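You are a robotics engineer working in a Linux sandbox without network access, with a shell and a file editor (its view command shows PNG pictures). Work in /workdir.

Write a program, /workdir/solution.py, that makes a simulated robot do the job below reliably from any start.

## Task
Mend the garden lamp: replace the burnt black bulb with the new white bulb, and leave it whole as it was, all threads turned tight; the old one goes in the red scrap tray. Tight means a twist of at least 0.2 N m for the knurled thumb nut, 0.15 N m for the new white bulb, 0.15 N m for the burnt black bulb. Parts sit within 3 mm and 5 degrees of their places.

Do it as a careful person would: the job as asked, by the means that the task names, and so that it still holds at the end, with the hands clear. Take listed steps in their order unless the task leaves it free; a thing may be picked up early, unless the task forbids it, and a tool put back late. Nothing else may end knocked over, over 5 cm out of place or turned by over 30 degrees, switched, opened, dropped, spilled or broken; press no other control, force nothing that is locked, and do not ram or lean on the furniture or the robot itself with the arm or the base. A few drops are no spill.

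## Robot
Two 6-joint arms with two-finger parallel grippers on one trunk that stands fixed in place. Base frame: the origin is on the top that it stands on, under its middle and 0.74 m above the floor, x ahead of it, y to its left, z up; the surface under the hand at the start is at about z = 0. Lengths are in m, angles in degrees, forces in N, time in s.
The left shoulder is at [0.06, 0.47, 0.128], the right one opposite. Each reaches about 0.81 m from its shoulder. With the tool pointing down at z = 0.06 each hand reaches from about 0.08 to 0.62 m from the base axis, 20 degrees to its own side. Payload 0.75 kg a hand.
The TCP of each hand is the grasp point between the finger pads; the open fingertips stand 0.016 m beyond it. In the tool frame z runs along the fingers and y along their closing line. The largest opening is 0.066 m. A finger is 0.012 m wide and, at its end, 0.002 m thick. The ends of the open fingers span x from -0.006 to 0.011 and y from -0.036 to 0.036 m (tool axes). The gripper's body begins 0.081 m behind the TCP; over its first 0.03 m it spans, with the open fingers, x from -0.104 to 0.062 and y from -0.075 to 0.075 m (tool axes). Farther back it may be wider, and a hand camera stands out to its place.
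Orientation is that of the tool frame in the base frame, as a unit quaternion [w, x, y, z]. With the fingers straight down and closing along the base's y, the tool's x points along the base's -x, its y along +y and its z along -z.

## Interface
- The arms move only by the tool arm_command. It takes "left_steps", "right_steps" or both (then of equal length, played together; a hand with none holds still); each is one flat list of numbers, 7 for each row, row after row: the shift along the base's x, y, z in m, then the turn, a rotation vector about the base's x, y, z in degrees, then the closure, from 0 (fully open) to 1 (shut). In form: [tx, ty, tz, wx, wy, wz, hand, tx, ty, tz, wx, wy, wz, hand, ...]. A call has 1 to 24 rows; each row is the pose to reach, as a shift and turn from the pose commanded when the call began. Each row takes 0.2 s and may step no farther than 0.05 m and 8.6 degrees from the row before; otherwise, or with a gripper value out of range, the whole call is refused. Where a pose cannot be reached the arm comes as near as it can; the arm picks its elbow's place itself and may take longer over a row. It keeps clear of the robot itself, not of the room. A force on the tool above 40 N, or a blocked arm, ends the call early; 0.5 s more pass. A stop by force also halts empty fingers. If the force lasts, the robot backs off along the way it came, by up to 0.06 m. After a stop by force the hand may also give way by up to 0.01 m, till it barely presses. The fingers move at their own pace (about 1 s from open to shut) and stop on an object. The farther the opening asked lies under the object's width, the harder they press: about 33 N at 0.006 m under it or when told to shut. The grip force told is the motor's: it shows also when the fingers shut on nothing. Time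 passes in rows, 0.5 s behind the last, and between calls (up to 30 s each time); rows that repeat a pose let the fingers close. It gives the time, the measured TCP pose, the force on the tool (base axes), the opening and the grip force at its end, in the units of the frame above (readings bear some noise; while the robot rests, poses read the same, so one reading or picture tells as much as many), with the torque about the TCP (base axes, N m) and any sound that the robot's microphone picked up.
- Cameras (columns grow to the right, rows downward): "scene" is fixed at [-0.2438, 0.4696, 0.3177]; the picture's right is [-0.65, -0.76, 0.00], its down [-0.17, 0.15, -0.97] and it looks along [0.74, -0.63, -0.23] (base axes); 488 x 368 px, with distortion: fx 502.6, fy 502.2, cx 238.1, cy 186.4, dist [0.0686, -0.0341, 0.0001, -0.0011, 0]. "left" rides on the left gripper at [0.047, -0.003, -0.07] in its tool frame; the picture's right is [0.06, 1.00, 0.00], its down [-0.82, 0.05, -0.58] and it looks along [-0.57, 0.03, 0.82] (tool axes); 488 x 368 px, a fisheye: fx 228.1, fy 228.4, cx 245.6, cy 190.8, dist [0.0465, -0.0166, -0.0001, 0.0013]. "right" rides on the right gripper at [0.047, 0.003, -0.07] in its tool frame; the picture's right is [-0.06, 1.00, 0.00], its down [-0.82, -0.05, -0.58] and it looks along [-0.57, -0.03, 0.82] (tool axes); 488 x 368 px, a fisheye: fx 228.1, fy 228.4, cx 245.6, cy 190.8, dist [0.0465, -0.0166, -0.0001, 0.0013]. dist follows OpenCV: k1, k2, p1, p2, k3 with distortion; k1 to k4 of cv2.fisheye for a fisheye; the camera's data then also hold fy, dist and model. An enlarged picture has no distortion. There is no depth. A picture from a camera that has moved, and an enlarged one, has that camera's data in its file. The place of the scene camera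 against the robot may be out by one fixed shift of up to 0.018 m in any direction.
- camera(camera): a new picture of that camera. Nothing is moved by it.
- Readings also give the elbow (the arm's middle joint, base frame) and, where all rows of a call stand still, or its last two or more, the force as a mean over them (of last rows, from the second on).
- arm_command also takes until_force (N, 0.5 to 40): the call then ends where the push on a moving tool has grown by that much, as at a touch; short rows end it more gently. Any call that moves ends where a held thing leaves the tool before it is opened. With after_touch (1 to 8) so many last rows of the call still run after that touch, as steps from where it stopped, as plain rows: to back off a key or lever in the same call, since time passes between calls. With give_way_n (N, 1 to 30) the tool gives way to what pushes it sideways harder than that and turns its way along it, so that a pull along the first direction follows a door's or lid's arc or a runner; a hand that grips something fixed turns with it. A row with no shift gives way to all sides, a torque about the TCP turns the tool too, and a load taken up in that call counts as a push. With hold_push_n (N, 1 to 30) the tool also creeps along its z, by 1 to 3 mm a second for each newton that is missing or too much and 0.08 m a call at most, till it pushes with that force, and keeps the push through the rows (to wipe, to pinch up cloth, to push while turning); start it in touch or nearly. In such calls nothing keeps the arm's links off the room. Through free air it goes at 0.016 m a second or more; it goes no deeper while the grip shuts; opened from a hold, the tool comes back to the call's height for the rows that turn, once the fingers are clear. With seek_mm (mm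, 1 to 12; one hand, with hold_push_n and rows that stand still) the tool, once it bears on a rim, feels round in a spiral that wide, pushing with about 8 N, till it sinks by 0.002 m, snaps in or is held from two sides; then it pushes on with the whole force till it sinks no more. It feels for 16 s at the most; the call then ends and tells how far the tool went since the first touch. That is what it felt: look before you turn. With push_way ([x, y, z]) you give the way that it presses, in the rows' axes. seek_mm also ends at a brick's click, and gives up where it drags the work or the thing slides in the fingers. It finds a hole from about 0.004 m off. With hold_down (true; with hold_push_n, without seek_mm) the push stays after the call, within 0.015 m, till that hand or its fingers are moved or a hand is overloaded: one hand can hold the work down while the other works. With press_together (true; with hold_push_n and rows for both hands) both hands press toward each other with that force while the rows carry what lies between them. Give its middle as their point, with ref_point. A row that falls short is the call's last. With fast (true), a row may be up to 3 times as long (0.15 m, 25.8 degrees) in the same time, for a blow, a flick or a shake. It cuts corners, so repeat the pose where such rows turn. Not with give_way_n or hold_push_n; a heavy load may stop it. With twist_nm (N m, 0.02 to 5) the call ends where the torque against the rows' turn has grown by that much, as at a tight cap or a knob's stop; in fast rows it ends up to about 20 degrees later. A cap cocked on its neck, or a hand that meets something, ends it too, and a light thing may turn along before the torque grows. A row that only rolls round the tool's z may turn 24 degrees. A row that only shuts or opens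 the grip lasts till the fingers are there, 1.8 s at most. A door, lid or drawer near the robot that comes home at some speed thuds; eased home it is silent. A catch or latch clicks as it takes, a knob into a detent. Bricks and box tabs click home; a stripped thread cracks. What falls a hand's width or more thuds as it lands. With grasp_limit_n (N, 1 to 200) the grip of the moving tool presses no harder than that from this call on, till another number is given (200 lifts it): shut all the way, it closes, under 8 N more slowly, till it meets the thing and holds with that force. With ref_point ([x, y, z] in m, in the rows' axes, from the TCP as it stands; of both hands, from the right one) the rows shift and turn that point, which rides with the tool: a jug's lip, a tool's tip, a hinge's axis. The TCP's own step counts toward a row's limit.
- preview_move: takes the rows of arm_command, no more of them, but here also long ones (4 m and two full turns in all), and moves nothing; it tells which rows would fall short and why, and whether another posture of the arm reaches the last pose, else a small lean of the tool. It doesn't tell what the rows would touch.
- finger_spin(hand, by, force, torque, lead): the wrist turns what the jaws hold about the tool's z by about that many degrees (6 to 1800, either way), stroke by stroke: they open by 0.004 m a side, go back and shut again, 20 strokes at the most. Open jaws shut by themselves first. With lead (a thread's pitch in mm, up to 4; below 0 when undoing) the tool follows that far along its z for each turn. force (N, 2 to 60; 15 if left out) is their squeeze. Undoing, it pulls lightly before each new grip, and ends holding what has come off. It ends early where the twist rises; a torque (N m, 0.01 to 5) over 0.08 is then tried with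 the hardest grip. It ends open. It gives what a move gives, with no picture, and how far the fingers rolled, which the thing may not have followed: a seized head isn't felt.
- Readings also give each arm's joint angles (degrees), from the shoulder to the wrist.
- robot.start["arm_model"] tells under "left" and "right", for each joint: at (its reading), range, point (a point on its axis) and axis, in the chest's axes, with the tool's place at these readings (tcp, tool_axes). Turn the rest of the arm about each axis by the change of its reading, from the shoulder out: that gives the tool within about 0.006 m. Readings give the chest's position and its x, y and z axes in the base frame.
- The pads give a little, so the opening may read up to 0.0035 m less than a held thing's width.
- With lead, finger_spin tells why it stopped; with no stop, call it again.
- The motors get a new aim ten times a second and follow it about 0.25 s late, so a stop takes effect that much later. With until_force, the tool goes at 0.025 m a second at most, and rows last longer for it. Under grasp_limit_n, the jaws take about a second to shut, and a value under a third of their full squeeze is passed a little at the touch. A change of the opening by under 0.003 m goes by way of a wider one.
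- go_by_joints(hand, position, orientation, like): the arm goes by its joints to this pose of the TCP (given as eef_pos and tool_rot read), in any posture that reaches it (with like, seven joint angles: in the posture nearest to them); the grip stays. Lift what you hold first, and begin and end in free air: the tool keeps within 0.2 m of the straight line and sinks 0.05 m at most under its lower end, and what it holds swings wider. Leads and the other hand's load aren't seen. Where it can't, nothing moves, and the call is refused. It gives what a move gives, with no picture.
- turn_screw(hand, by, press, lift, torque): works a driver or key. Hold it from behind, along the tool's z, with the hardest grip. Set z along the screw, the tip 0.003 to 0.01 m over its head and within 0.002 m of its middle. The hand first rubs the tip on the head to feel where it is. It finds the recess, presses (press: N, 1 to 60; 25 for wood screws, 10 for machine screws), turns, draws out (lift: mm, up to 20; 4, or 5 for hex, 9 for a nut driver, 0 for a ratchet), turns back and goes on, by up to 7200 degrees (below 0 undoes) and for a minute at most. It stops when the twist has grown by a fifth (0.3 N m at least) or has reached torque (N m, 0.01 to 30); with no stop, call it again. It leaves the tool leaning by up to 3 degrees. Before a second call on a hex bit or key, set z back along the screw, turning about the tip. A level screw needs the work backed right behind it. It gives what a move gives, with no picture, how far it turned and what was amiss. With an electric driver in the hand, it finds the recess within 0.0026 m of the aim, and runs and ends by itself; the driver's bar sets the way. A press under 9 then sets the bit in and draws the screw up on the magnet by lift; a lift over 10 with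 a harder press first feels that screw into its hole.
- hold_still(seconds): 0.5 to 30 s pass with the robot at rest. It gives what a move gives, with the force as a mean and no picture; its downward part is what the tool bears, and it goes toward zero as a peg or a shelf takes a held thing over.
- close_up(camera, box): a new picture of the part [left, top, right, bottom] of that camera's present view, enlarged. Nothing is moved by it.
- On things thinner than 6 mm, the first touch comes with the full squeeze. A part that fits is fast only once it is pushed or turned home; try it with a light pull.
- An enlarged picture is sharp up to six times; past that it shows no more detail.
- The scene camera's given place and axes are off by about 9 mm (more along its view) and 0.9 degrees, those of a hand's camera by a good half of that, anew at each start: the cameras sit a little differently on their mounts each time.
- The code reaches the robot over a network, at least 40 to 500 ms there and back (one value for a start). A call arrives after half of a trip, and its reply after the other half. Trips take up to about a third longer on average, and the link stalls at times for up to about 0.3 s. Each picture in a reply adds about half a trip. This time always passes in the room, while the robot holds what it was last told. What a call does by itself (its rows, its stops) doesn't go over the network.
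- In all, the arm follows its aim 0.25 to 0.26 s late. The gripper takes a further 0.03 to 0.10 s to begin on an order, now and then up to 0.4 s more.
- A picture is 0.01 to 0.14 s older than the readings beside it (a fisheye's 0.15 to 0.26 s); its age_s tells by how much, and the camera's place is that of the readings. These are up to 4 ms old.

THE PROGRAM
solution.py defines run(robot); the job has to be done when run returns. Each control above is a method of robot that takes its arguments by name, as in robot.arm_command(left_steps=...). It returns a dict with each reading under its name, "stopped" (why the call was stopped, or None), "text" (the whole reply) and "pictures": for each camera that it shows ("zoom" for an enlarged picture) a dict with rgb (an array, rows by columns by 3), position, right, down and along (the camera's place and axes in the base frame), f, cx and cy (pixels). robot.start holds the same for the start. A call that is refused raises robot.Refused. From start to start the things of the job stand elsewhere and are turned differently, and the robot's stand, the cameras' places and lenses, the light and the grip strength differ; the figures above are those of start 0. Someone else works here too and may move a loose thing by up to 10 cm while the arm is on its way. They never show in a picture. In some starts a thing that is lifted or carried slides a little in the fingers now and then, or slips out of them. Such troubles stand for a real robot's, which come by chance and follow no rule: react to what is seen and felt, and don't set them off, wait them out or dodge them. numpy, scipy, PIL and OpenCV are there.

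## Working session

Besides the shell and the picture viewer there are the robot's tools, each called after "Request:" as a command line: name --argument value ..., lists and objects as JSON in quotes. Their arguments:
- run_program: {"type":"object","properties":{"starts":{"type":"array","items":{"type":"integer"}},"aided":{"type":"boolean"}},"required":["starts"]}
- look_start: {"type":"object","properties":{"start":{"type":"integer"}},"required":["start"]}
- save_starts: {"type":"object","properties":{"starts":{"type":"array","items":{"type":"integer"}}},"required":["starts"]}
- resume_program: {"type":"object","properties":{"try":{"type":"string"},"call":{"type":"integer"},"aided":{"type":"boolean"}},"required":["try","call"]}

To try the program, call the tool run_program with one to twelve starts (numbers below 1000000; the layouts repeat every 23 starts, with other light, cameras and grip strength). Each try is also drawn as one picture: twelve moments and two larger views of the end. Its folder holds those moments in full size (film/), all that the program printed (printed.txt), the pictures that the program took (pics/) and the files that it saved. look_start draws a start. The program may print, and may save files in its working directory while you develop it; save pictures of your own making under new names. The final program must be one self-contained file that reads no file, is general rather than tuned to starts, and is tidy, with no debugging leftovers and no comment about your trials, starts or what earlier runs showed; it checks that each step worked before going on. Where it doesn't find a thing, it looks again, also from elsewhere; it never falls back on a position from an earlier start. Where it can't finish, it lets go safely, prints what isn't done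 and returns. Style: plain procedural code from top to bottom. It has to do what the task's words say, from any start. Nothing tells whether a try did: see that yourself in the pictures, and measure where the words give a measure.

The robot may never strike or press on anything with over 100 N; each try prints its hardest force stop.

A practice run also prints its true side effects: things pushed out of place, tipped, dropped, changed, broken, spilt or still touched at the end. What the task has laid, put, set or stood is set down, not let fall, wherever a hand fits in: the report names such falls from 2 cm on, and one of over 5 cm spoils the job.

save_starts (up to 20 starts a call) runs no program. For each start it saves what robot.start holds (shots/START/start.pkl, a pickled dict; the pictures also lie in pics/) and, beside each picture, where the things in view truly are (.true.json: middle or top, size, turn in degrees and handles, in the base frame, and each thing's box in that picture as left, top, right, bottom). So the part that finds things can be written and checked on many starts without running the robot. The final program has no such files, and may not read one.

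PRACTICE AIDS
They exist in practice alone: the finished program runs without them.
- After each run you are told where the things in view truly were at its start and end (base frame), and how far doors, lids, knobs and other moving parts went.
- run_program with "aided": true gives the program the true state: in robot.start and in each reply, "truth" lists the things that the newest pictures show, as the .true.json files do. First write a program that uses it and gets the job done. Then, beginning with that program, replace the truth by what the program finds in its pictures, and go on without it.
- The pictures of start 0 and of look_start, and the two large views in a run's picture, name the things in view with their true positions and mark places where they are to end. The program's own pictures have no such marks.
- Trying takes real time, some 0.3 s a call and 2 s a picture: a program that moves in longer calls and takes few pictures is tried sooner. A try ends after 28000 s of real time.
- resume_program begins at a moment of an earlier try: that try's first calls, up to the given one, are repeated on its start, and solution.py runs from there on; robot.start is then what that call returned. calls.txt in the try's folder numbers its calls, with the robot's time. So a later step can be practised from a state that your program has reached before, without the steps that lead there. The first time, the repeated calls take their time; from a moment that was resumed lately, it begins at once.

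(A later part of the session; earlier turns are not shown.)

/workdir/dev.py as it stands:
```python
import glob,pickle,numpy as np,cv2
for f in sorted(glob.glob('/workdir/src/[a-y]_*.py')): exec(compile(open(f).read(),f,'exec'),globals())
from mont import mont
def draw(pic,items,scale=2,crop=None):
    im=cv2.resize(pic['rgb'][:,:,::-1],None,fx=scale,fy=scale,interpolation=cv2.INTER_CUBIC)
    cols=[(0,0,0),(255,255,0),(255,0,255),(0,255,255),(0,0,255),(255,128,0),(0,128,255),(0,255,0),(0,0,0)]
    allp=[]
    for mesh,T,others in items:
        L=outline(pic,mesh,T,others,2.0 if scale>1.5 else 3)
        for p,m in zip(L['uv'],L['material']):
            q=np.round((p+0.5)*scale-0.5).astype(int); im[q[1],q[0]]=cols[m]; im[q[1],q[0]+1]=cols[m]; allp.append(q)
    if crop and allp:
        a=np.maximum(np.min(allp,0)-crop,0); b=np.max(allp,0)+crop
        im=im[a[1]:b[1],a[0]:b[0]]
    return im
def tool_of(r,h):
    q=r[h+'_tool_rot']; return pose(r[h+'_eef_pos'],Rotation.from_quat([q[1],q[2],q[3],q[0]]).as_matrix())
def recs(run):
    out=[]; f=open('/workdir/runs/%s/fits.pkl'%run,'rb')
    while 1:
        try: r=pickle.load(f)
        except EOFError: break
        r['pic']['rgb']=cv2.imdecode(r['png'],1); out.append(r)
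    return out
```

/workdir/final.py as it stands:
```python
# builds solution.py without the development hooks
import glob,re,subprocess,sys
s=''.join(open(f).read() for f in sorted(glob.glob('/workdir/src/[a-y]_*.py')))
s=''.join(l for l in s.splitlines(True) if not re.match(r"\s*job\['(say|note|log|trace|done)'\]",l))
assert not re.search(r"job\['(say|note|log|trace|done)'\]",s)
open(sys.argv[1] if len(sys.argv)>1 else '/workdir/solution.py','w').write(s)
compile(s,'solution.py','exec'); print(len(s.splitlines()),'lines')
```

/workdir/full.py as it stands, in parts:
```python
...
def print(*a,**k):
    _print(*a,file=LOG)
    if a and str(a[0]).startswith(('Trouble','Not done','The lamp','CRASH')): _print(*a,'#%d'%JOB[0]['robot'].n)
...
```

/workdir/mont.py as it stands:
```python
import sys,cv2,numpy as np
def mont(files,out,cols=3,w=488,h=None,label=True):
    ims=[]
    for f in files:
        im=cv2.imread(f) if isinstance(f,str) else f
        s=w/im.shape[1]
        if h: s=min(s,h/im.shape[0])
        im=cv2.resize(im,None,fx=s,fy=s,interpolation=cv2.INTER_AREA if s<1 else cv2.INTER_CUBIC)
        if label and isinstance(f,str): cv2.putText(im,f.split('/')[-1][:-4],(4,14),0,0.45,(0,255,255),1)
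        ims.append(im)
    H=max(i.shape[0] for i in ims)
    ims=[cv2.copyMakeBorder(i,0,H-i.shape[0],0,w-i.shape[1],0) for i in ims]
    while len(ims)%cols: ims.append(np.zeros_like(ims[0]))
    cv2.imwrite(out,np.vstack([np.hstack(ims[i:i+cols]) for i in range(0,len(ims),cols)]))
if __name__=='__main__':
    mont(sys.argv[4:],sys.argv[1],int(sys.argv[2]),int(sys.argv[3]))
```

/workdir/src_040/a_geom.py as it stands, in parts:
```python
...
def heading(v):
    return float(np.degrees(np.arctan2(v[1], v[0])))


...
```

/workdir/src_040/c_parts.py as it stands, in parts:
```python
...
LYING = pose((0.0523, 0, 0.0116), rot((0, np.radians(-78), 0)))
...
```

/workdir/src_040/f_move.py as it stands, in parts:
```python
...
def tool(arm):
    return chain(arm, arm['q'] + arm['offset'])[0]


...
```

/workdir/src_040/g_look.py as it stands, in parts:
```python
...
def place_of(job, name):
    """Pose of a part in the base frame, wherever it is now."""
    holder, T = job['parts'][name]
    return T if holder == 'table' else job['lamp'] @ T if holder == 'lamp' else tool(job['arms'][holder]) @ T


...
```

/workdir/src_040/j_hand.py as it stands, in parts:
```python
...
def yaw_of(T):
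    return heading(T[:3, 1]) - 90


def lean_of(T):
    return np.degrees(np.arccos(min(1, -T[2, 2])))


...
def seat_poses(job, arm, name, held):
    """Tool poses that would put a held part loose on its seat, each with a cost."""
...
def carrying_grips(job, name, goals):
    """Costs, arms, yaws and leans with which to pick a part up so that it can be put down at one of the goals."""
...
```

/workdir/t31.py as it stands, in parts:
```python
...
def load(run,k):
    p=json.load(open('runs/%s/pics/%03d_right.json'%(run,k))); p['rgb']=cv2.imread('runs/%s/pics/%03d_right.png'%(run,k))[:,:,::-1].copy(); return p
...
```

```bash
cd /workdir && python3 final.py; ls runs/041_start400/ | tr '\n' ' '; grep -n "DONE\|Trouble\|BACK\|sits" runs/041_start400/log.txt | cut -c1-420 | sed -n 8,30p
```

```text
1764 lines
calls.txt film film.png fits.pkl log.txt moves.pkl o0002_searchbody.jpg o0007_lamp.jpg o0010_lamp.jpg o0014_lamp.jpg o0016_lamp.jpg o0019_searchnewbulb.jpg o0019_searchtray.jpg o0032_lamp.jpg o0035_lamp.jpg o0038_lamp.jpg o0040_lamp.jpg o0057_lamp.jpg o0062_lamp.jpg o0067_lamp.jpg o0073_lamp.jpg o0073_nuta.jpg o0093_lamp.jpg o0093_nuta.jpg o0130_lamp.jpg o0130_nuta.jpg o0135_lamp.jpg o0135_nuta.jpg o0138_follows.jpg o0139_follows.jpg o0139_nuta.jpg o0144_nuta.jpg o0154_nuta.jpg o0157_lamp.jpg o0162_lamp.jpg o0167_lamp.jpg o0173_lamp.jpg o0173_nutb.jpg o0190_lamp.jpg o0190_nutb.jpg o0215_lamp.jpg o0215_nutb.jpg o0218_follows.jpg o0219_follows.jpg o0219_nutb.jpg o0223_nutb.jpg o0234_nutb.jpg o0238_lamp.jpg o0242_lamp.jpg o0247_lamp.jpg o0250_guard.jpg o0254_guard.jpg o0264_guard.jpg o0270_lamp.jpg o0274_lamp.jpg o0281_lamp.jpg o0284_glass.jpg o0288_glass.jpg o0298_glass.jpg o0303_lamp.jpg o0303_oldbulb.jpg o0307_lamp.jpg o0307_oldbulb.jpg o0313_lamp.jpg o0313_oldbulb.jpg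 o0320_lamp.jpg o0320_oldbulb.jpg o0331_lamp.jpg o0331_oldbulb.jpg o0338_lamp.jpg o0338_oldbulb.jpg o0355_lamp.jpg o0355_oldbulb.jpg o0359_follows.jpg o0361_follows.jpg o0361_oldbulb.jpg o0364_tray.jpg o0367_oldbulb.jpg o0379_tray.jpg o0382_newbulb.jpg o0386_newbulb.jpg o0392_newbulb.jpg o0395_newbulb.jpg o0398_lamp.jpg o0398_newbulb.jpg o0404_lamp.jpg o0404_newbulb.jpg o0410_lamp.jpg o0410_newbulb.jpg o0419_lamp.jpg o0419_newbulb.jpg o0422_lamp.jpg o0422_newbulb.jpg o0427_lamp.jpg o0427_newbulb.jpg o0428_lamp.jpg o0428_newbulb.jpg o0439_lamp.jpg o0439_newbulb.jpg o0447_lamp.jpg o0447_newbulb.jpg o0450_lamp.jpg o0450_newbulb.jpg o0466_lamp.jpg o0466_newbulb.jpg o0470_glass.jpg o0474_glass.jpg o0481_glass.jpg o0484_glass.jpg o0488_glass.jpg o0488_lamp.jpg o0491_glass.jpg o0491_lamp.jpg o0498_glass.jpg o0498_lamp.jpg o0504_glass.jpg o0504_lamp.jpg o0506_glass.jpg o0506_lamp.jpg o0510_guard.jpg o0514_guard.jpg o0519_guard.jpg o0522_guard.jpg o0528_guard.jpg o0528_lamp.jpg o0539_guard.jpg o0539_lamp.jpg o0547_guard.jpg o0547_lamp.jpg o0552_guard.jpg o0552_lamp.jpg o0561_guard.jpg o0561_lamp.jpg o0563_guard.jpg o0563_lamp.jpg o0566_nuta.jpg o0570_nuta.jpg o0574_nuta.jpg o0577_nuta.jpg o0585_lamp.jpg o0585_nuta.jpg o0585_searchnuta.jpg o0588_nuta.jpg o0592_nuta.jpg o0610_nuta.jpg o0619_nuta.jpg o0623_nuta.jpg o0628_lamp.jpg o0628_nuta.jpg o0633_lamp.jpg o0633_nuta.jpg o0639_lamp.jpg o0639_nuta.jpg o0643_lamp.jpg o0643_nuta.jpg o0646_lamp.jpg o0646_nuta.jpg o0649_lamp.jpg o0649_nuta.jpg o0650_lamp.jpg o0650_nuta.jpg o0654_nutb.jpg o0658_nutb.jpg o0663_nutb.jpg o0666_nutb.jpg o0669_lamp.jpg o0669_nutb.jpg o0674_lamp.jpg o0674_nutb.jpg o0679_lamp.jpg o0679_nutb.jpg o0682_lamp.jpg o0682_nutb.jpg o0687_lamp.jpg o0687_nutb.jpg o0688_lamp.jpg o0688_nutb.jpg o0709_lamp.jpg o0709_nutb.jpg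 o0712_lamp.jpg o0712_nutb.jpg o0745_lamp.jpg o0745_nutb.jpg o0750_lamp.jpg o0750_nuta.jpg o0754_lamp.jpg o0754_nuta.jpg o0759_lamp.jpg o0759_nuta.jpg o0810_lamp.jpg o0810_nuta.jpg o0813_lamp.jpg o0813_nuta.jpg o0867_lamp.jpg o0867_nuta.jpg o0870_lamp.jpg o0870_nuta.jpg o0923_lamp.jpg o0923_nuta.jpg o0926_lamp.jpg o0926_nuta.jpg o0936_lamp.jpg o0936_nuta.jpg o0939_lamp.jpg o0939_nuta.jpg o0950_lamp.jpg o0950_nuta.jpg o0955_lamp.jpg o0955_nuta.jpg o0960_lamp.jpg o0960_nuta.jpg o0970_lamp.jpg o0970_nuta.jpg o0975_lamp.jpg o0975_nuta.jpg o1028_lamp.jpg o1028_nuta.jpg o1031_lamp.jpg o1031_nuta.jpg o1041_lamp.jpg o1041_nuta.jpg o1046_lamp.jpg o1046_nuta.jpg o1105_lamp.jpg o1105_nuta.jpg o1108_lamp.jpg o1108_nuta.jpg o1166_lamp.jpg o1166_nuta.jpg o1171_lamp.jpg o1171_nuta.jpg o1176_lamp.jpg o1176_nuta.jpg o1186_lamp.jpg o1186_nuta.jpg o1189_lamp.jpg o1189_nuta.jpg o1243_lamp.jpg o1243_nuta.jpg o1247_lamp.jpg o1247_nuta.jpg o1297_lamp.jpg o1297_nuta.jpg o1300_lamp.jpg o1300_nuta.jpg o1310_lamp.jpg o1310_nuta.jpg o1313_lamp.jpg o1313_nuta.jpg o1324_lamp.jpg o1324_nuta.jpg o1329_lamp.jpg o1329_nuta.jpg o1334_lamp.jpg o1334_nuta.jpg o1379_lamp.jpg o1379_nuta.jpg o1382_lamp.jpg o1382_nuta.jpg o1434_lamp.jpg o1434_nuta.jpg o1437_lamp.jpg o1437_nuta.jpg o1483_lamp.jpg o1483_nuta.jpg o1486_lamp.jpg o1486_nuta.jpg o1535_lamp.jpg o1535_nuta.jpg o1538_lamp.jpg o1538_nuta.jpg o1549_lamp.jpg o1549_nuta.jpg o1554_lamp.jpg o1554_nuta.jpg o1559_lamp.jpg o1559_nuta.jpg o1569_lamp.jpg o1569_nuta.jpg o1574_lamp.jpg o1574_nuta.jpg o1580_lamp.jpg o1580_nuta.jpg o1624_lamp.jpg o1624_nuta.jpg o1627_lamp.jpg o1627_nuta.jpg o1672_lamp.jpg o1672_nuta.jpg o1675_lamp.jpg o1675_nuta.jpg o1718_lamp.jpg o1718_nuta.jpg o1720_lamp.jpg o1720_nuta.jpg o1766_lamp.jpg o1766_nuta.jpg o1770_lamp.jpg o1770_nuta.jpg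 o1775_lamp.jpg o1775_nuta.jpg o1785_lamp.jpg o1785_nuta.jpg o1790_lamp.jpg o1790_nuta.jpg o1840_lamp.jpg o1840_nuta.jpg o1843_lamp.jpg o1843_nuta.jpg o1893_lamp.jpg o1893_nuta.jpg o1897_lamp.jpg o1897_nuta.jpg o1946_lamp.jpg o1946_nuta.jpg o1949_lamp.jpg o1949_nuta.jpg pics printed.txt solution.py state_s01.pkl state_s02.pkl state_s03.pkl state_s04.pkl state_s05.pkl state_s06.pkl state_s07.pkl state_s08.pkl state_s09.pkl state_s10.pkl state_s11.pkl state_s12.pkl state_s13.pkl state_s14.pkl state_t1161.pkl state_t1320.pkl state_t1545.pkl state_t1762.pkl state_t580.pkl state_t946.pkl 368:DONE tighten the new bulb body:lamp[299.4,-107.5,0.1] y66 guard:table[522.5,-448.1,1.1] y62 glass:table[100.3,-189.9,0.3] y63 nut a:table[169.6,-132.1,-0.4] y-78 nut b:table[190.5,-201.3,-0.3] y124 tray:table[320.6,-368.0,0.7] y90 new bulb:lamp[299.4,-107.5,21.1] y66 | body[306,-109,24] y-113 t0 guard[520,-449,49] y-118 t0 glass[98,-192,43] y-116 t0 nut[168,-133,8] y-123 t0 nut[189,-203,8] y136 t0 old[317,-381,23
413:   sits glass [-0.4 -0.1  0.3] #506 t859
414:DONE put the glass on body:lamp[299.9,-106.5,-0.1] y66 guard:table[522.5,-448.1,1.1] y62 glass:lamp[299.9,-106.5,20.9] y66 nut a:table[169.6,-132.1,-0.4] y-78 nut b:table[190.5,-201.3,-0.3] y124 tray:table[320.6,-368.0,0.7] y90 new bulb:lamp[299.9,-106.5,20.9] y66 | body[306,-109,24] y-113 t0 guard[520,-449,49] y-118 t0 glass[299,-108,64] y-114 t0 nut[168,-133,8] y-123 t0 nut[189,-203,8] y136 t0 old[317,-381,23] 
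476:   sits guard [ 0.4  0.  -0.2] #563 t929
477:DONE put the guard on body:lamp[299.3,-107.9,-0.0] y67 guard:lamp[299.3,-107.9,29.0] y67 glass:lamp[299.3,-107.9,21.0] y67 nut a:table[169.6,-132.1,-0.4] y-78 nut b:table[190.5,-201.3,-0.3] y124 tray:table[320.6,-368.0,0.7] y90 new bulb:lamp[299.3,-107.9,21.0] y67 | body[306,-109,24] y-113 t0 guard[300,-108,78] y-113 t0 glass[299,-108,64] y-114 t0 nut[168,-133,8] y-123 t0 nut[189,-203,8] y136 t0 old[317,-381,23] 
491:Trouble while trying to put the nut a on: the right arm was stopped on its way
493:BACK body:lamp[299.3,-107.9,-0.0] y67 guard:lamp[299.3,-107.9,29.0] y67 glass:lamp[299.3,-107.9,21.0] y67 nut a:right[243.6,-91.6,129.4] y178 nut b:table[190.5,-201.3,-0.3] y124 tray:table[320.6,-368.0,0.7] y90 new bulb:lamp[299.3,-107.9,21.0] y67 | body[306,-109,24] y-113 t0 guard[300,-108,78] y-113 t0 glass[299,-108,64] y-114 t0 nut[200,-18,8] y-124 t180 nut[189,-203,8] y136 t0 old[317,-381,23] y-128 t79 new[30
596:DONE put the nut a on body:lamp[299.6,-107.0,0.4] y67 guard:lamp[299.6,-107.0,29.4] y67 glass:lamp[299.6,-107.0,21.4] y67 nut a:lamp[325.7,-47.6,27.0] y-67 nut b:table[190.5,-201.3,-0.3] y124 tray:table[320.6,-368.0,0.7] y90 new bulb:lamp[299.6,-107.0,21.4] y67 | body[306,-109,24] y-113 t0 guard[300,-108,78] y-113 t0 glass[299,-108,64] y-114 t0 nut[326,-47,41] y-8 t180 nut[189,-203,8] y136 t0 old[317,-381,23] y-1
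701:DONE put the nut b on body:lamp[300.5,-107.7,0.3] y66 guard:lamp[300.5,-107.7,29.3] y66 glass:lamp[300.5,-107.7,21.3] y66 nut a:lamp[327.7,-48.8,26.8] y-68 nut b:lamp[273.5,-167.5,35.6] y65 tray:table[320.6,-368.0,0.7] y90 new bulb:lamp[300.5,-107.7,21.3] y66 | body[306,-109,24] y-113 t0 guard[299,-108,78] y-113 t0 glass[299,-108,64] y-114 t0 nut[326,-47,41] y-9 t180 nut[273,-168,42] y-18 t0 old[317,-381,23] y-12
764:DONE tighten the nut b body:lamp[300.4,-108.4,-0.8] y65 guard:lamp[300.4,-108.4,28.2] y65 glass:lamp[300.4,-108.4,20.2] y65 nut a:lamp[327.7,-49.5,25.7] y-69 nut b:lamp[273.4,-168.6,32.2] y65 tray:table[320.6,-368.0,0.7] y90 new bulb:lamp[300.4,-108.4,20.2] y65 | body[306,-109,24] y-113 t0 guard[299,-109,78] y-113 t1 glass[299,-109,65] y-114 t1 nut[326,-47,42] y-8 t179 nut[273,-168,40] y93 t0 old[317,-381,23] y-1
1121:Trouble while trying to tighten the nut a: the nut a does not get tight
1123:BACK body:lamp[298.2,-108.4,-0.0] y66 guard:lamp[298.2,-108.4,29.0] y66 glass:lamp[298.2,-108.4,21.0] y66 nut a:lamp[324.1,-48.8,33.0] y-67 nut b:lamp[272.4,-169.2,33.0] y66 tray:table[320.6,-368.0,0.7] y90 new bulb:lamp[298.2,-108.4,21.0] y66 | body[305,-109,24] y-112 t0 guard[298,-109,78] y-112 t1 glass[299,-107,65] y-112 t1 nut[323,-47,42] y-46 t179 nut[273,-169,40] y99 t0 old[317,-381,23] y-128 t79 new[298,-
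1492:Trouble while trying to tighten the nut a: the nut a does not get tight
1494:BACK body:lamp[297.5,-109.4,-0.8] y68 guard:lamp[297.5,-109.4,28.2] y68 glass:lamp[297.5,-109.4,20.2] y68 nut a:lamp[321.0,-48.7,32.2] y-66 nut b:lamp[273.6,-171.0,32.2] y68 tray:table[320.6,-368.0,0.7] y90 new bulb:lamp[297.5,-109.4,20.2] y68 | body[304,-109,24] y-111 t0 guard[297,-109,78] y-111 t1 glass[298,-107,65] y-110 t1 nut[321,-46,42] y-136 t179 nut[274,-169,40] y116 t0 old[317,-381,23] y-128 t79 new[297
1770:Trouble while trying to tighten the nut a: the nut a does not get tight
1772:BACK body:lamp[296.8,-109.7,-0.5] y69 guard:lamp[296.8,-109.7,28.5] y69 glass:lamp[296.8,-109.7,20.5] y69 nut a:lamp[319.6,-48.6,32.5] y-65 nut b:lamp[273.3,-171.4,32.5] y69 tray:table[320.6,-368.0,0.7] y90 new bulb:lamp[296.8,-109.7,20.5] y69 | body[303,-109,24] y-111 t0 guard[296,-110,78] y-110 t1 glass[297,-107,65] y-110 t0 nut[320,-47,42] y29 t179 nut[274,-170,40] y124 t0 old[317,-381,23] y-128 t79 new[297,-
2181:Trouble while trying to tighten the nut a: the nut a does not get tight
2183:BACK body:lamp[295.0,-111.3,0.1] y69 guard:lamp[295.0,-111.3,29.1] y69 glass:lamp[295.0,-111.3,21.1] y69 nut a:lamp[318.1,-50.0,33.1] y-65 nut b:lamp[271.9,-173.1,33.1] y69 tray:table[320.6,-368.0,0.7] y90 new bulb:lamp[295.0,-111.3,21.1] y69 | body[302,-110,24] y-109 t0 guard[295,-110,79] y-109 t1 glass[296,-107,65] y-109 t0 nut[317,-46,42] y136 t179 nut[274,-170,40] y140 t0 old[317,-381,23] y-128 t79 new[296,-
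2584:Trouble while trying to tighten the nut a: the nut a does not get tight
2586:BACK body:lamp[294.3,-112.0,-0.2] y70 guard:lamp[294.3,-112.0,28.8] y70 glass:lamp[294.3,-112.0,20.8] y70 nut a:lamp[315.9,-49.6,32.8] y-63 nut b:lamp[272.7,-174.4,32.8] y70 tray:table[320.6,-368.0,0.7] y90 new bulb:lamp[294.3,-112.0,20.8] y70 | body[301,-110,24] y-108 t0 guard[294,-110,79] y-108 t1 glass[295,-108,65] y-108 t0 nut[316,-46,43] y170 t179 nut[274,-171,40] y151 t0 old[317,-381,23] y-128 t79 new[295,
2990:Trouble while trying to tighten the nut a: the nut a does not get tight
2994:DONE take the hands away body:lamp[293.3,-112.6,-0.1] y71 guard:lamp[293.3,-112.6,28.9] y71 glass:lamp[293.3,-112.6,20.9] y71 nut a:lamp[314.5,-50.2,32.9] y-63 nut b:lamp[272.5,-175.3,32.9] y71 tray:table[320.6,-368.0,0.7] y90 new bulb:lamp[293.3,-112.6,20.9] y71 | body[300,-110,24] y-107 t0 guard[293,-110,79] y-107 t1 glass[294,-108,64] y-108 t0 nut[314,-46,43] y-136 t179 nut[274,-172,40] y162 t0 old[317,-381,2
```

```bash
cd /workdir && cat tv.py; cat devrun.py | head -80
```

```text
# tv.py RUN key from to : truth of a thing at each fit record
from dev import *
import sys
np.set_printoptions(suppress=True,precision=1,linewidth=170)
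NAMES={'body':'cast lamp body','guard':'wire lamp guard','glass':'lamp glass','nut':'knurled thumb nut','old':'burnt black bulb','new':'new white bulb','tray':'red scrap tray'}
def recs0(run):
    out=[]; f=open('/workdir/runs/%s/fits.pkl'%run,'rb')
    while 1:
        try: r=pickle.load(f)
        except EOFError: break
        out.append(r)
    return out
if __name__=='__main__':
  last=None
  for r in recs0(sys.argv[1]):
    if int(sys.argv[3])<=r['n']<=int(sys.argv[4]):
        s=' '.join('%s%s y%d t%s'%(k,(np.array(t['centre'])*1000).round().astype(int).tolist(),t['yaw'],t.get('tilt')) for k in sys.argv[2].split(',') for t in r['truth'] if t['name']==NAMES[k] and 'centre' in t).replace(', ',',')
        if s!=last: print(r['n'],r['hand'][0],r['tag'],'%.2f'%r['share'],'tcp',((r['eye']@inv(r['mount']))[:3,3]*1000).round().astype(int).tolist(),s)
        last=s


import pickle, time, os
np.set_printoptions(suppress=True,precision=1,linewidth=170)
class Spy:
    def __init__(s,robot,n=0): s.r=robot; s.start=robot.start; s.Refused=robot.Refused; s.n=n; s.truth=robot.start.get('truth',[]); s.t0=time.time(); s.time=0
    def __getattr__(s,name):
        def f(**kw):
            r=getattr(s.r,name)(**kw); s.n+=1; s.last=r
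            if 'truth' in r: s.truth=r['truth']
            s.time=r.get('time',s.time)
            extra=[l for l in r['text'].split('\n') if not l.startswith(('left_','right_','chest','time','taken')) and 'joints allow' not in l and 'f, cx and cy' not in l]
            if extra or r['stopped']: print('   #%d %s:'%(s.n,name),' | '.join(extra)[:330], '' if not r['stopped'] else 'STOP '+str(r['stopped'])[:40])
            return r
        return f
NAMES={'body':'cast lamp body','guard':'wire lamp guard','glass':'lamp glass','nut':'knurled thumb nut','old':'burnt black bulb','new':'new white bulb','tray':'red scrap tray'}
def tr(job,*names):
    return ' '.join('%s%s y%d t%s'%(n,(np.array(t['centre'])*1000).round().astype(int).tolist(),t['yaw'],t.get('tilt')) for n in names for t in job['robot'].truth if t['name']==NAMES[n] and 'centre' in t).replace(', ',',')
def dev_hooks(job):
    def note(tag,arm,pic,shape,found,others):
        n=job['robot'].n
        u8=np.clip(pic['rgb']+0.5,0,255).astype(np.uint8); im=cv2.resize(u8[:,:,::-1],None,fx=2,fy=2,interpolation=cv2.INTER_CUBIC)
        L=outline(pic,shape,found['T'],others,2.5)
        cols=[(0,0,0),(255,255,0),(255,0,255),(0,255,255),(0,0,255),(255,128,0),(0,128,255),(0,255,0),(0,0,0)]
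        for p,m in zip(L['uv'],L['material']):
            q=np.round(2*p+0.5).astype(int); im[q[1]:q[1]+2,q[0]:q[0]+2]=cols[m]
        cv2.putText(im,'%d %s %.2f %d'%(n,tag,found['share'],found['count']),(10,30),0,0.9,(255,255,255),2)
        if job.get('verbose'): print('    fit #%d %s %.2f %d'%(n,tag,found['share'],found['count']))
        cv2.imwrite('o%04d_%s.jpg'%(n,tag.replace(' ','')),im,[1,85])
        rec=dict(tag=tag,n=n,hand=arm['hand'],pic={k:v for k,v in pic.items() if k not in('float','soft','rgb')},T=found['T'],share=found['share'],count=found['count'],eye=eye(arm),mount=arm['mount'],gap=arm['gap'],parts=dict(job['parts']),seated=list(job['seated']),lamp=job.get('lamp'),q=arm['q'].copy(),truth=job['robot'].truth,png=cv2.imencode('.png',u8)[1])
        pickle.dump(rec,open('fits.pkl','ab'))
    job['note']=note
    def log(arm,before,goal): pickle.dump((job['robot'].n,arm['hand'],before.copy(),goal.copy(),arm['q'].copy(),arm['command'].copy()),open('moves.pkl','ab'))
    job['log']=log
    def trace(arm,e):
        if job.get('verbose') and e is not None: print('      lower',np.round(np.r_[e[:3]*1000,np.degrees(e[3:])],1).tolist())
    job['trace']=trace
    job['say']=lambda *a: print('  ',*[round(v,4) if isinstance(v,float) else v for v in a],'#%d t%.0f'%(job['robot'].n,job['robot'].time))
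def save(job,tag):
    print('== saved',tag,'call',job['robot'].n,'t',job['robot'].time,'real',round(time.time()-job['robot'].t0))
    pickle.dump((job['robot'].n,{k:v for k,v in job.items() if k not in('robot','note','log','trace','say','done')}),open('state_%s.pkl'%tag.replace(' ','_'),'wb'))
def restore(robot,blob):
    import base64
    n,job=pickle.loads(base64.b64decode(blob)); job['robot']=Spy(robot,n); dev_hooks(job); return job
def rel(job,arm):
    T=inv(job['lamp'])@tool(arm); return '%s tilt %s'%(T[:3,3]*1000,np.degrees(T[:2,2]))
def belief(job,*names):
    return ' '.join('%s:%s%s y%d'%(n,job['parts'][n][0],(place_of(job,n)[:3,3]*1000).round(1).tolist(),heading(place_of(job,n)[:3,0])) for n in names or job['parts']).replace(', ',',')
def show_map(job,tag):
    im=np.zeros(CELLS.shape,np.uint8); im[job['mat']]=(0,90,0); im[job['free']]=(0,200,0); im[job['paper']&~job['mat']]=(255,255,255); im[...,2]=np.maximum(im[...,2],job['hill']*900)
    im=cv2.resize(im.transpose(1,0,2)[::-1],None,fx=5,fy=5,interpolation=cv2.INTER_NEAREST)
    for x,y,r,t in discs_of(job,[]): cv2.circle(im,(int(x*500+2),int((0.59-y)*500+2)),int(r*500),(0,255,255),1)
    cv2.imwrite('map_%s.png'%tag,im)
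```

```bash
cd /workdir && sed -n 476,600p runs/041_start400/log.txt | grep -v "lower \[" | cut -c1-230 | head -70; python3 tv.py 041_start400 nut 560 660 | cut -c1-170
```

```text
   sits guard [ 0.4  0.  -0.2] #563 t929
DONE put the guard on body:lamp[299.3,-107.9,-0.0] y67 guard:lamp[299.3,-107.9,29.0] y67 glass:lamp[299.3,-107.9,21.0] y67 nut a:table[169.6,-132.1,-0.4] y-78 nut b:table[190.5,-201.3,-0.3] y124 tray:table[320.6,-368.0,0.7] y90 ne
== saved s10 call 563 t 928.6 real 1689
    fit #566 nut a 1.00 41
    fit #570 nut a 1.00 79
    fit #574 nut a 0.97 88
    fit #577 nut a 0.79 92
   #579 arm_command: heard: thud | stopped in row 19 (right hand): the held thing left the tool; the commanded pose is now the measured one STOP stopped in row 19 (right hand): the held
Trouble while trying to put the nut a on: the right arm was stopped on its way
== saved t580 call 580 t 954.9 real 1724
BACK body:lamp[299.3,-107.9,-0.0] y67 guard:lamp[299.3,-107.9,29.0] y67 glass:lamp[299.3,-107.9,21.0] y67 nut a:right[243.6,-91.6,129.4] y178 nut b:table[190.5,-201.3,-0.3] y124 tray:table[320.6,-368.0,0.7] y90 new bulb:lamp[299.3
    fit #585 lamp 0.89 379
    fit #585 nut a 0.20 15
    fit #585 search nut a 0.90 31
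    fit #588 nut a 1.00 40
    fit #592 nut a 0.84 77
   #608 arm_command: stops so far: 1, the hardest at 45 N | stopped in row 2 (right hand): the force on the tool passed its limit at 45 N (the readings are from after the stop); the commanded pose is now the measured one STOP stop
   #609 go_by_joints: stops so far: 1, the hardest at 45 N 
    fit #610 nut a 0.75 87
   #611 arm_command: stops so far: 1, the hardest at 45 N 
   #612 arm_command: stops so far: 1, the hardest at 45 N 
   #613 arm_command: stops so far: 1, the hardest at 45 N 
   #614 arm_command: stops so far: 1, the hardest at 45 N 
   #615 arm_command: stops so far: 1, the hardest at 45 N 
   #616 arm_command: stops so far: 1, the hardest at 45 N 
   #617 arm_command: stops so far: 1, the hardest at 45 N 
   #618 arm_command: stops so far: 1, the hardest at 45 N 
    fit #619 nut a 0.79 87
   #620 arm_command: stops so far: 2, the hardest at 45 N | stopped in row 1 (right hand): the force on the tool passed its limit at 40 N (the readings are from after the stop); the commanded pose is now the measured one STOP stop
   #621 go_by_joints: stops so far: 2, the hardest at 45 N 
   #622 arm_command: stops so far: 2, the hardest at 45 N 
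    fit #623 nut a 0.73 85
   #624 arm_command: stops so far: 2, the hardest at 45 N 
   #625 arm_command: stops so far: 2, the hardest at 45 N 
   #626 arm_command: stops so far: 2, the hardest at 45 N 
   #627 arm_command: stops so far: 2, the hardest at 45 N 
    fit #628 lamp 0.85 322
    fit #628 nut a 0.73 111
   put_on nut a True [ 0.9  1.3 28. ] [ 0.1  0.  -0.2] #628 t1014
   #629 arm_command: stops so far: 2, the hardest at 45 N 
   #630 arm_command: stops so far: 2, the hardest at 45 N 
   #631 arm_command: stops so far: 2, the hardest at 45 N 
   #632 arm_command: stops so far: 2, the hardest at 45 N 
    fit #633 lamp 0.81 286
    fit #633 nut a 0.68 116
   put_on nut a True [ 1.1 -0.8  5.2] [-0.4 -0.3  0.2] #633 t1019
   #634 arm_command: stops so far: 2, the hardest at 45 N 
   #635 arm_command: stops so far: 2, the hardest at 45 N 
   #636 arm_command: stops so far: 2, the hardest at 45 N 
   #637 arm_command: stops so far: 2, the hardest at 45 N 
   #638 arm_command: stops so far: 2, the hardest at 45 N 
    fit #639 lamp 0.81 293
    fit #639 nut a 0.77 116
   put_on nut a True [0.6 1.1 7.2] [ 0.8 -3.3  0. ] #639 t1027
   #640 arm_command: stops so far: 2, the hardest at 45 N 
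   #641 arm_command: stops so far: 2, the hardest at 45 N 
   #642 arm_command: stops so far: 2, the hardest at 45 N 
    fit #643 lamp 0.73 270
    fit #643 nut a 0.76 109
   put_on nut a True [ 0.9  0.3 -0.8] [ 0.3 -3.7  0.1] #643 t1031
   #644 arm_command: stops so far: 2, the hardest at 45 N 
   #645 arm_command: stops so far: 2, the hardest at 45 N 
    fit #646 lamp 0.79 417
    fit #646 nut a 0.79 111
   #647 arm_command: stops so far: 2, the hardest at 45 N 
   #648 arm_command: stops so far: 2, the hardest at 45 N 
    fit #649 lamp 0.73 341
    fit #649 nut a 0.89 106
    fit #650 lamp 0.73 336
    fit #650 nut a 0.89 101
561 r lamp 0.98 tcp [302, -108, 125] nut[168,-133,8] y-123 t0 nut[189,-203,8] y136 t0
577 r nut a 0.79 tcp [168, -133, 33] nut[168,-134,22] y-123 t0 nut[189,-203,8] y136 t0
585 r lamp 0.89 tcp [244, -91, 201] nut[200,-18,8] y-124 t180 nut[189,-203,8] y136 t0
623 r nut a 0.73 tcp [200, -14, 25] nut[201,-15,17] y-123 t180 nut[189,-203,8] y136 t0
628 r lamp 0.85 tcp [327, -48, 87] nut[327,-47,79] y-9 t179 nut[189,-203,8] y136 t0
633 r lamp 0.81 tcp [325, -48, 66] nut[326,-47,57] y-8 t180 nut[189,-203,8] y136 t0
639 r lamp 0.81 tcp [326, -47, 69] nut[327,-46,60] y-9 t179 nut[189,-203,8] y136 t0
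643 r lamp 0.73 tcp [325, -47, 61] nut[326,-46,52] y-9 t180 nut[189,-203,8] y136 t0
646 r lamp 0.79 tcp [325, -47, 59] nut[326,-47,41] y-8 t180 nut[189,-203,8] y136 t0
```

```bash
cd /workdir && P=runs/041_start400; python3 mont.py /tmp/m400.png 3 520 $P/o0574_nuta.jpg $P/o0577_nuta.jpg $P/o0585_searchnuta.jpg $P/o0592_nuta.jpg $P/o0623_nuta.jpg $P/o0650_nuta.jpg; grep -n "nut\b\|NUT\|'nut" src/c_parts.py | head -20
```

```text
71:NUT = dict(shape=nut_shape(), colour=BRASS, size=0.025, middle=0.012, period=0, discs=[(0, 0.013, 0.015)],
91:    'nut a': dict(NUT, x=0.066), 'nut b': dict(NUT, x=-0.066),
```

View /tmp/m400.png

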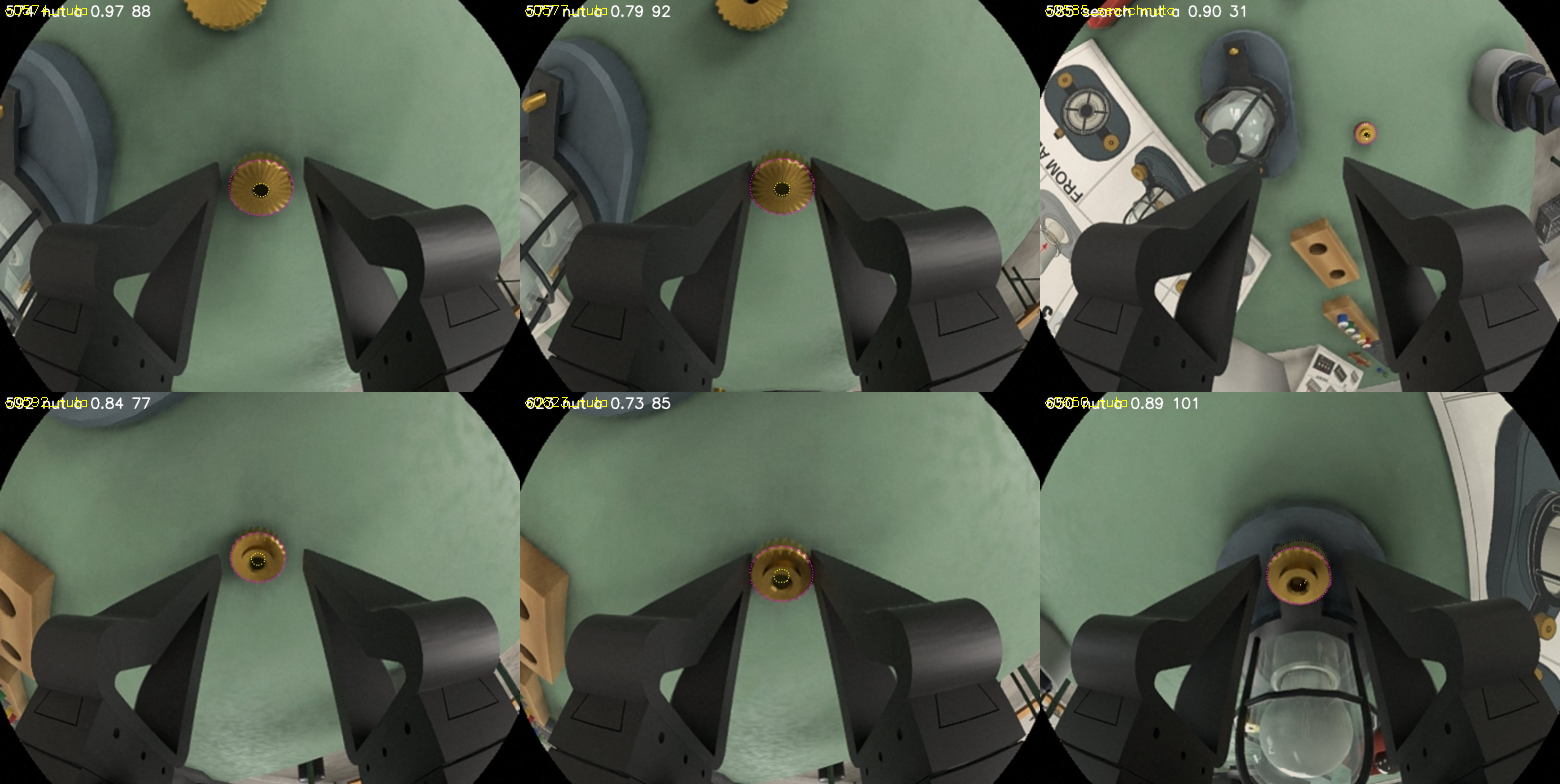

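```bash
cd /workdir && cat dev.py | head -30; ls runs/041_start308/state*; cat > t41.py <<'EOF'
from dev import *
import sys
np.set_printoptions(suppress=True,precision=3,linewidth=170)
n,job=pickle.load(open('runs/041_start308/state_t397.pkl','rb'))
job['say']=lambda *a:None
for k,(h,T) in job['parts'].items(): print(k,h,place_of(job,k)[:3,3],round(heading(place_of(job,k)[:3,0])))
fallen='fallen new bulb'
def seats(job, arm, _, held): return seat_poses(job, arm, 'new bulb', held @ LYING)
for nm,g in (('seats',seats),('handy',handy_poses)):
    o=sorted([o for o in carrying_grips(job,fallen,g) if o[0]<np.inf],key=lambda o:o[0])
    print(nm,[(round(c,1),a['hand'],round(y),l) for c,a,y,l in o[:8]])
for hand,arm in job['arms'].items(): print(hand,tool(arm)[:3,3],yaw_of(tool(arm)),lean_of(tool(arm)))
EOF
python3 t41.py; sed -n 60,112p src/c_parts.py
```

```text
import glob,pickle,numpy as np,cv2
for f in sorted(glob.glob('/workdir/src/[a-y]_*.py')): exec(compile(open(f).read(),f,'exec'),globals())
from mont import mont
def draw(pic,items,scale=2,crop=None):
    im=cv2.resize(pic['rgb'][:,:,::-1],None,fx=scale,fy=scale,interpolation=cv2.INTER_CUBIC)
    cols=[(0,0,0),(255,255,0),(255,0,255),(0,255,255),(0,0,255),(255,128,0),(0,128,255),(0,255,0),(0,0,0)]
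    allp=[]
    for mesh,T,others in items:
        L=outline(pic,mesh,T,others,2.0 if scale>1.5 else 3)
        for p,m in zip(L['uv'],L['material']):
            q=np.round((p+0.5)*scale-0.5).astype(int); im[q[1],q[0]]=cols[m]; im[q[1],q[0]+1]=cols[m]; allp.append(q)
    if crop and allp:
        a=np.maximum(np.min(allp,0)-crop,0); b=np.max(allp,0)+crop
        im=im[a[1]:b[1],a[0]:b[0]]
    return im
def tool_of(r,h):
    q=r[h+'_tool_rot']; return pose(r[h+'_eef_pos'],Rotation.from_quat([q[1],q[2],q[3],q[0]]).as_matrix())
def recs(run):
    out=[]; f=open('/workdir/runs/%s/fits.pkl'%run,'rb')
    while 1:
        try: r=pickle.load(f)
        except EOFError: break
        r['pic']['rgb']=cv2.imdecode(r['png'],1); out.append(r)
    return out
runs/041_start308/state_s01.pkl
runs/041_start308/state_s02.pkl
runs/041_start308/state_s03.pkl
runs/041_start308/state_s04.pkl
runs/041_start308/state_s05.pkl
runs/041_start308/state_s06.pkl
runs/041_start308/state_s07.pkl
runs/041_start308/state_t397.pkl
body lamp [ 0.3   -0.106  0.   ] 67
guard table [ 0.52  -0.449  0.001] 63
glass table [ 0.102 -0.19  -0.   ] 62
nut a table [ 0.17  -0.132 -0.001] -78
nut b table [ 0.191 -0.202 -0.001] 123
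tray table [ 0.321 -0.37   0.   ] -90
fallen new bulb table [ 0.217 -0.051  0.006] -34
seats [(np.float64(8.2), 'right', -34, 36), (np.float64(8.7), 'left', -34, 36), (np.float64(11.2), 'right', -34, 27), (np.float64(11.8), 'left', -34, 27), (np.float64(12.2), 'right', -34, 45), (np.float64(13.1), 'left', -34, 45), (np.float64(14.1), 'right', -34, 18), (np.float64(14.6), 'left', -34, 18)]
handy [(np.float64(6.1), 'left', -34, 0), (np.float64(7.0), 'left', 146, 0), (np.float64(7.7), 'left', -34, 9), (np.float64(8.7), 'left', -14, 0), (np.float64(8.9), 'left', -54, 0), (np.float64(9.3), 'left', -34, 18), (np.float64(9.3), 'left', 166, 0), (np.float64(9.7), 'left', 146, 9)]
left [0.27  0.439 0.223] 0.16062007928358923 0.6438739578089859
right [ 0.163 -0.004  0.198] 77.20536968925936 0.026941539007075715
    return dict(mesh, material=np.full_like(mesh['material'], material))


# What is known of each kind of thing; heights count from its foot.
#   colour, size, middle   how it shows from afar: material, width and height of the patch
#   period                 the turn after which it looks the same, 0 if it is round
#   discs                  the room it takes: x, radius and top of upright cylinders
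#   grip, pad              the height at which it is held, and that point in the tool's frame
#   width, opening, force  the fingers' gap on it and round it, and their squeeze when carrying it
#   seat, rest, entry      height of its foot over the lamp's: fixed, lying loose, and just touching on the way down
#   pitch, tight           its thread, and the twist to which it is tightened
NUT = dict(shape=nut_shape(), colour=BRASS, size=0.025, middle=0.012, period=0, discs=[(0, 0.013, 0.015)],
           grip=0.0105, pad=(0.0015, 0, 0.0095), slack=(0.0018, 0.0018, 0.0025), width=0.0258, opening=0.036, force=30,
           seat=0.033, rest=0.0387, entry=0.0435, pitch=0.001,
           spin=10, spare=0.0005, wring=50, tight=0.23, sweep=42, pace=23.5, extra=2)
BULB = dict(size=0.045, middle=0.05, period=0, discs=[(0, 0.023, 0.076)],
            grip=0.0535, pad=(0.001, 0, 0.005), slack=(0.0018, 0.0018, 0.0035), width=0.0425, opening=0.058, force=16,
            seat=0.021, rest=0.03, entry=0.047, pitch=0.0036,
            spin=15, spare=0.0024, wring=19, tight=0.18, sweep=94, pace=6, extra=0)
PARTS = {
    'body': dict(shape=body_shape(), colour=CAST, size=0.12, middle=0.02, period=180,
                 discs=[(-0.04, 0.049, 0.028), (0.04, 0.049, 0.028), (0, 0.061, 0.028), (0, 0.02, 0.047),
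                        (-0.066, 0.005, 0.044), (0.066, 0.005, 0.044)]),
    'tray': dict(shape=tray_shape(), colour=RED, size=0.14, middle=0.02, period=180, discs=[(0, 0.095, 0.03)]),
    'guard': dict(shape=guard_shape(), colour=BLACK, size=0.09, middle=0.035, period=180,
                  discs=[(0, 0.037, 0.085), (0, 0.02, 0.097), (-0.06, 0.018, 0.004), (0.06, 0.018, 0.004)],
                  grip=0.0865, pad=(0.003, 0, 0.011), slack=(0.0015, 0.0018, 0.0025), width=0.0236, opening=0.036, force=33,
                  seat=0.029, rest=0.029, entry=0.0435, clear=0.11),
    'glass': dict(shape=glass_shape(), colour=GLASS, size=0.065, middle=0.04, period=0, discs=[(0, 0.034, 0.087)],
                  grip=0.048, pad=(0.002, 0, 0.01), slack=(0.002, 0.0018, 0.004), width=0.0565, opening=0.066, force=18,
                  seat=0.021, rest=0.021, entry=0.029, clear=0.099),
    'nut a': dict(NUT, x=0.066), 'nut b': dict(NUT, x=-0.066),
    'old bulb': dict(BULB, shape=bulb_shape(BLACK, 22.5), colour=BLACK),
    'new bulb': dict(BULB, shape=bulb_shape(WHITE, 22.8), colour=WHITE)}

# A bulb that has fallen over counts as a thing of its own, with its foot under the globe and its x toward the cap.
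LYING = pose((0.0523, 0, 0.0116), rot((0, np.radians(-78), 0)))
PARTS.update({'fallen ' + name: dict({key: PARTS[name][key] for key in ('colour', 'size', 'pad', 'slack', 'width', 'opening', 'force')},
                                     shape=moved(LYING, PARTS[name]['shape']), middle=0.023, period=360, grip=0.0227,
                                     discs=[(0, 0.023, 0.046), (0.038, 0.016, 0.03)])
              for name in ('old bulb', 'new bulb')})


def on_lamp(name, level):
    """Pose of a part in the lamp's frame with its foot at one of its named heights."""
    return pose((PARTS[name].get('x', 0), 0, PARTS[name][level]))
```

```bash
cd /workdir && python3 tv.py 041_start403 body 0 900 | cut -c1-120 | awk '{k=$(NF-1); if(k!=l) print; l=k}'; grep "DONE" runs/041_start403/log.txt | cut -c1-30 | tr '\n' ';'; grep "== saved" runs/041_start403/log.txt | cut -c9-24 | tr '\n' ';'; echo; python3 tv.py 041_start407 body 0 900 | cut -c1-120 | awk '{k=$(NF-1); if(k!=l) print; l=k}'
```

```text
2 l search body 0.34 tcp [350, 42, 216] body[320,-82,24] y-136 t0
76 r lamp 0.75 tcp [365, -36, 52] body[320,-83,24] y-137 t0
466 r lamp 0.82 tcp [316, -80, 86] body[318,-92,24] y-147 t0
485 r lamp 0.87 tcp [314, -87, 83] body[318,-95,24] y-150 t0
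514 r lamp 0.87 tcp [314, -89, 82] body[316,-101,24] y-154 t0
644 r lamp 0.73 tcp [372, -70, 59] body[316,-102,24] y-155 t0
809 r lamp 0.75 tcp [373, -72, 56] body[316,-105,24] y-158 t0
DONE find the lamp, the new bu;DONE take the nut a off body:l;DONE take the nut b off body:l;DONE take the guard off body:l;DONE take the glass off body:l;DONE put the old bulb in the t;DONE put the new bulb in body:;DONE tighten the new bulb body;DONE put the glass on body:lam;DONE put the guard on body:lam;DONE put the nut a on body:lam;DONE put the nut b on body:lam;DONE tighten the nut b body:la;DONE tighten the nut a body:la;DONE take the hands away body:; s01 call 55 t 8; s02 call 155 t ; s03 call 232 t ; s04 call 262 t ; s05 call 293 t ; s06 call 396 t ; s07 call 485 t ; s08 call 514 t ; s09 call 570 t ; s10 call 614 t ; s11 call 671 t ; s12 call 730 t ; s13 call 763 t ; s14 call 809 t ; s15 call 812 t ;
2 l search body 0.32 tcp [288, -3, 216] body[363,-94,24] y-163 t0
74 r lamp 0.83 tcp [419, -69, 51] body[363,-95,24] y-164 t0
90 r lamp 0.80 tcp [420, -69, 59] body[363,-96,24] y-165 t0
415 r lamp 0.89 tcp [355, -87, 86] body[362,-101,24] y-167 t0
423 r lamp 0.90 tcp [355, -92, 81] body[361,-102,24] y-169 t0
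441 r lamp 0.91 tcp [354, -93, 82] body[361,-104,24] y-170 t0
606 r lamp 0.79 tcp [420, -85, 57] body[361,-105,24] y-171 t0
642 r lamp 0.92 tcp [292, -104, 56] body[361,-104,24] y-172 t0
668 r lamp 0.93 tcp [292, -106, 57] body[361,-105,24] y-171 t0
799 r lamp 0.80 tcp [421, -88, 55] body[361,-109,24] y-174 t0
```

```bash
cd /workdir && awk '/DONE put the old bulb/,/DONE tighten the new bulb/' runs/041_start403/log.txt | grep -v "lower \[" | cut -c1-200 | head -90; python3 tv.py 041_start403 body,new 420 520 | cut -c1-150
```

```text
DONE put the old bulb in the tray body:lamp[313.8,-81.1,0.2] y42 guard:table[531.0,-417.7,-0.5] y-54 glass:table[170.7,-8.8,0.5] y61 nut a:table[409.4,-160.2,-0.1] y131 nut b:table[180.2,-121.4,0.0] y
== saved s06 call 396 t 738.7 real 1345
    fit #402 new bulb 0.91 90
    fit #406 new bulb 0.92 139
    fit #412 new bulb 0.96 198
    fit #416 new bulb 0.77 199
    fit #419 lamp 0.98 214
    fit #419 new bulb 0.93 197
   put_on new bulb True [-3.5 -1.8 38.2] [-0.3  0.1 -0.6] #419 t770
    fit #425 lamp 0.90 208
    fit #425 new bulb 0.93 196
   put_on new bulb True [-0.7 -0.8 16.5] [ 0.1  0.7 -0.3] #425 t776
    fit #433 lamp 0.85 242
    fit #433 new bulb 0.93 155
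   put_on new bulb True [-0.9 -1.7  0.6] [0.5 0.7 0.2] #433 t785
    fit #440 lamp 0.99 195
    fit #440 new bulb 1.00 48
    fit #445 lamp 0.99 217
    fit #445 new bulb 1.00 64
    fit #452 lamp 0.96 174
    fit #452 new bulb 1.00 123
    fit #453 lamp 0.95 173
    fit #453 new bulb 1.00 125
   screw new bulb 0.0094 [-0.1 -1.5 -2.1] #453 t813
   keep new bulb [-0.  -1.1 -2.9] [-0.4 -0.4] [-1.1 -0.7  0.2] 0.058 #454 t815
   keep new bulb [-0.9  0.4 -1.3] [ 0.  -0.1] [-1.1 -0.7  0.2] 0.0496 #460 t826
   keep new bulb [-1.2 -0.5 -0.2] [-0.2 -0.2] [-1.1 -0.7  0.2] 0.0493 #462 t831
   keep new bulb [-0.5 -1.   0.7] [-0.2 -0.1] [-1.1 -0.7  0.2] 0.049 #464 t837
    fit #466 lamp 0.82 183
    fit #466 new bulb 0.98 100
   screw new bulb 0.0045 [ 5.7 -2.   1.6] #466 t838
    fit #469 lamp 0.99 169
    fit #469 new bulb 1.00 99
    fit #475 lamp 0.95 188
    fit #475 new bulb 1.00 117
   keep new bulb [ 0.5 -0.3 -2. ] [ 0.  -0.2] [-1.1 -0.7  0.2] 0.058 #476 t849
   keep new bulb [-1.1  0.7 -0.7] [-0.2 -0.2] [-1.1 -0.7  0.2] 0.049 #482 t858
   keep new bulb [-0.5  0.8 -0.3] [-0.1 -0.1] [-1.1 -0.7  0.2] 0.0499 #483 t861
    fit #485 lamp 0.87 189
    fit #485 new bulb 1.00 111
   screw new bulb 0.0027 [ 1.2 -1.6  0.3] #485 t862
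DONE put the new bulb in body:lamp[312.3,-91.5,0.0] y28 guard:table[531.0,-417.7,-0.5] y-54 glass:table[170.7,-8.8,0.5] y61 nut a:table[409.4,-160.2,-0.1] y131 nut b:table[180.2,-121.4,0.0] y100 tray:
== saved s07 call 485 t 862.2 real 1529
    fit #488 lamp 0.98 182
    fit #488 new bulb 1.00 100
    fit #494 lamp 0.94 188
    fit #494 new bulb 1.00 117
   keep new bulb [-1.9 -0.8 -1.3] [-0.3 -0.8] [-0.8 -1.2  0.6] 0.0579 #495 t873
   keep new bulb [-0.7  0.2  0.8] [-0.2 -0.4] [-0.8 -1.2  0.6] 0.0499 #502 t886
   tighten new bulb 0 #502 t886
   keep new bulb [-0.3  0.6  0.7] [-0.3 -0.3] [-0.8 -1.2  0.6] 0.049 #504 t892
   tighten new bulb 0 #504 t892
   #505 arm_command: stopped in row 12 (right hand): the torque grew by the amount asked; the commanded pose is now the measured one STOP stopped in row 12 (right hand): the torq
   keep new bulb [-0.1 -0.3  0.5] [-0.2 -0.4] [-0.8 -0.7  0.4] 0.0493 #508 t901
   tighten new bulb 1 #508 t901
   #509 arm_command: stopped in row 4 (right hand): the torque grew by the amount asked; the commanded pose is now the measured one STOP stopped in row 4 (right hand): the torqu
   keep new bulb [-0.6  0.   0.5] [-0.1 -0.5] [-0.8 -0.7  0.4] 0.0499 #512 t906
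   tighten new bulb 2 #512 t906
    fit #514 lamp 0.87 198
    fit #514 new bulb 1.00 99
DONE tighten the new bulb body:lamp[312.3,-96.6,0.1] y24 guard:table[531.0,-417.7,-0.5] y-54 glass:table[170.7,-8.8,0.5] y61 nut a:table[409.4,-160.2,-0.1] y131 nut b:table[180.2,-121.4,0.0] y100 tray
425 l lamp 0.90 tcp [315, -81, 103] body[320,-84,24] y-137 t0 new[314,-79,83] y-55 t1
433 l lamp 0.85 tcp [316, -81, 89] body[320,-84,24] y-137 t0 new[315,-79,68] y-55 t0
466 r lamp 0.82 tcp [316, -80, 86] body[318,-92,24] y-147 t0 new[313,-87,64] y-174 t0
469 r lamp 0.99 tcp [315, -80, 86] body[318,-92,24] y-147 t0 new[314,-87,64] y-174 t0
485 r lamp 0.87 tcp [314, -87, 83] body[318,-95,24] y-150 t0 new[314,-90,62] y-18 t0
514 r lamp 0.87 tcp [314, -89, 82] body[316,-101,24] y-154 t0 new[313,-96,59] y111 t0
```

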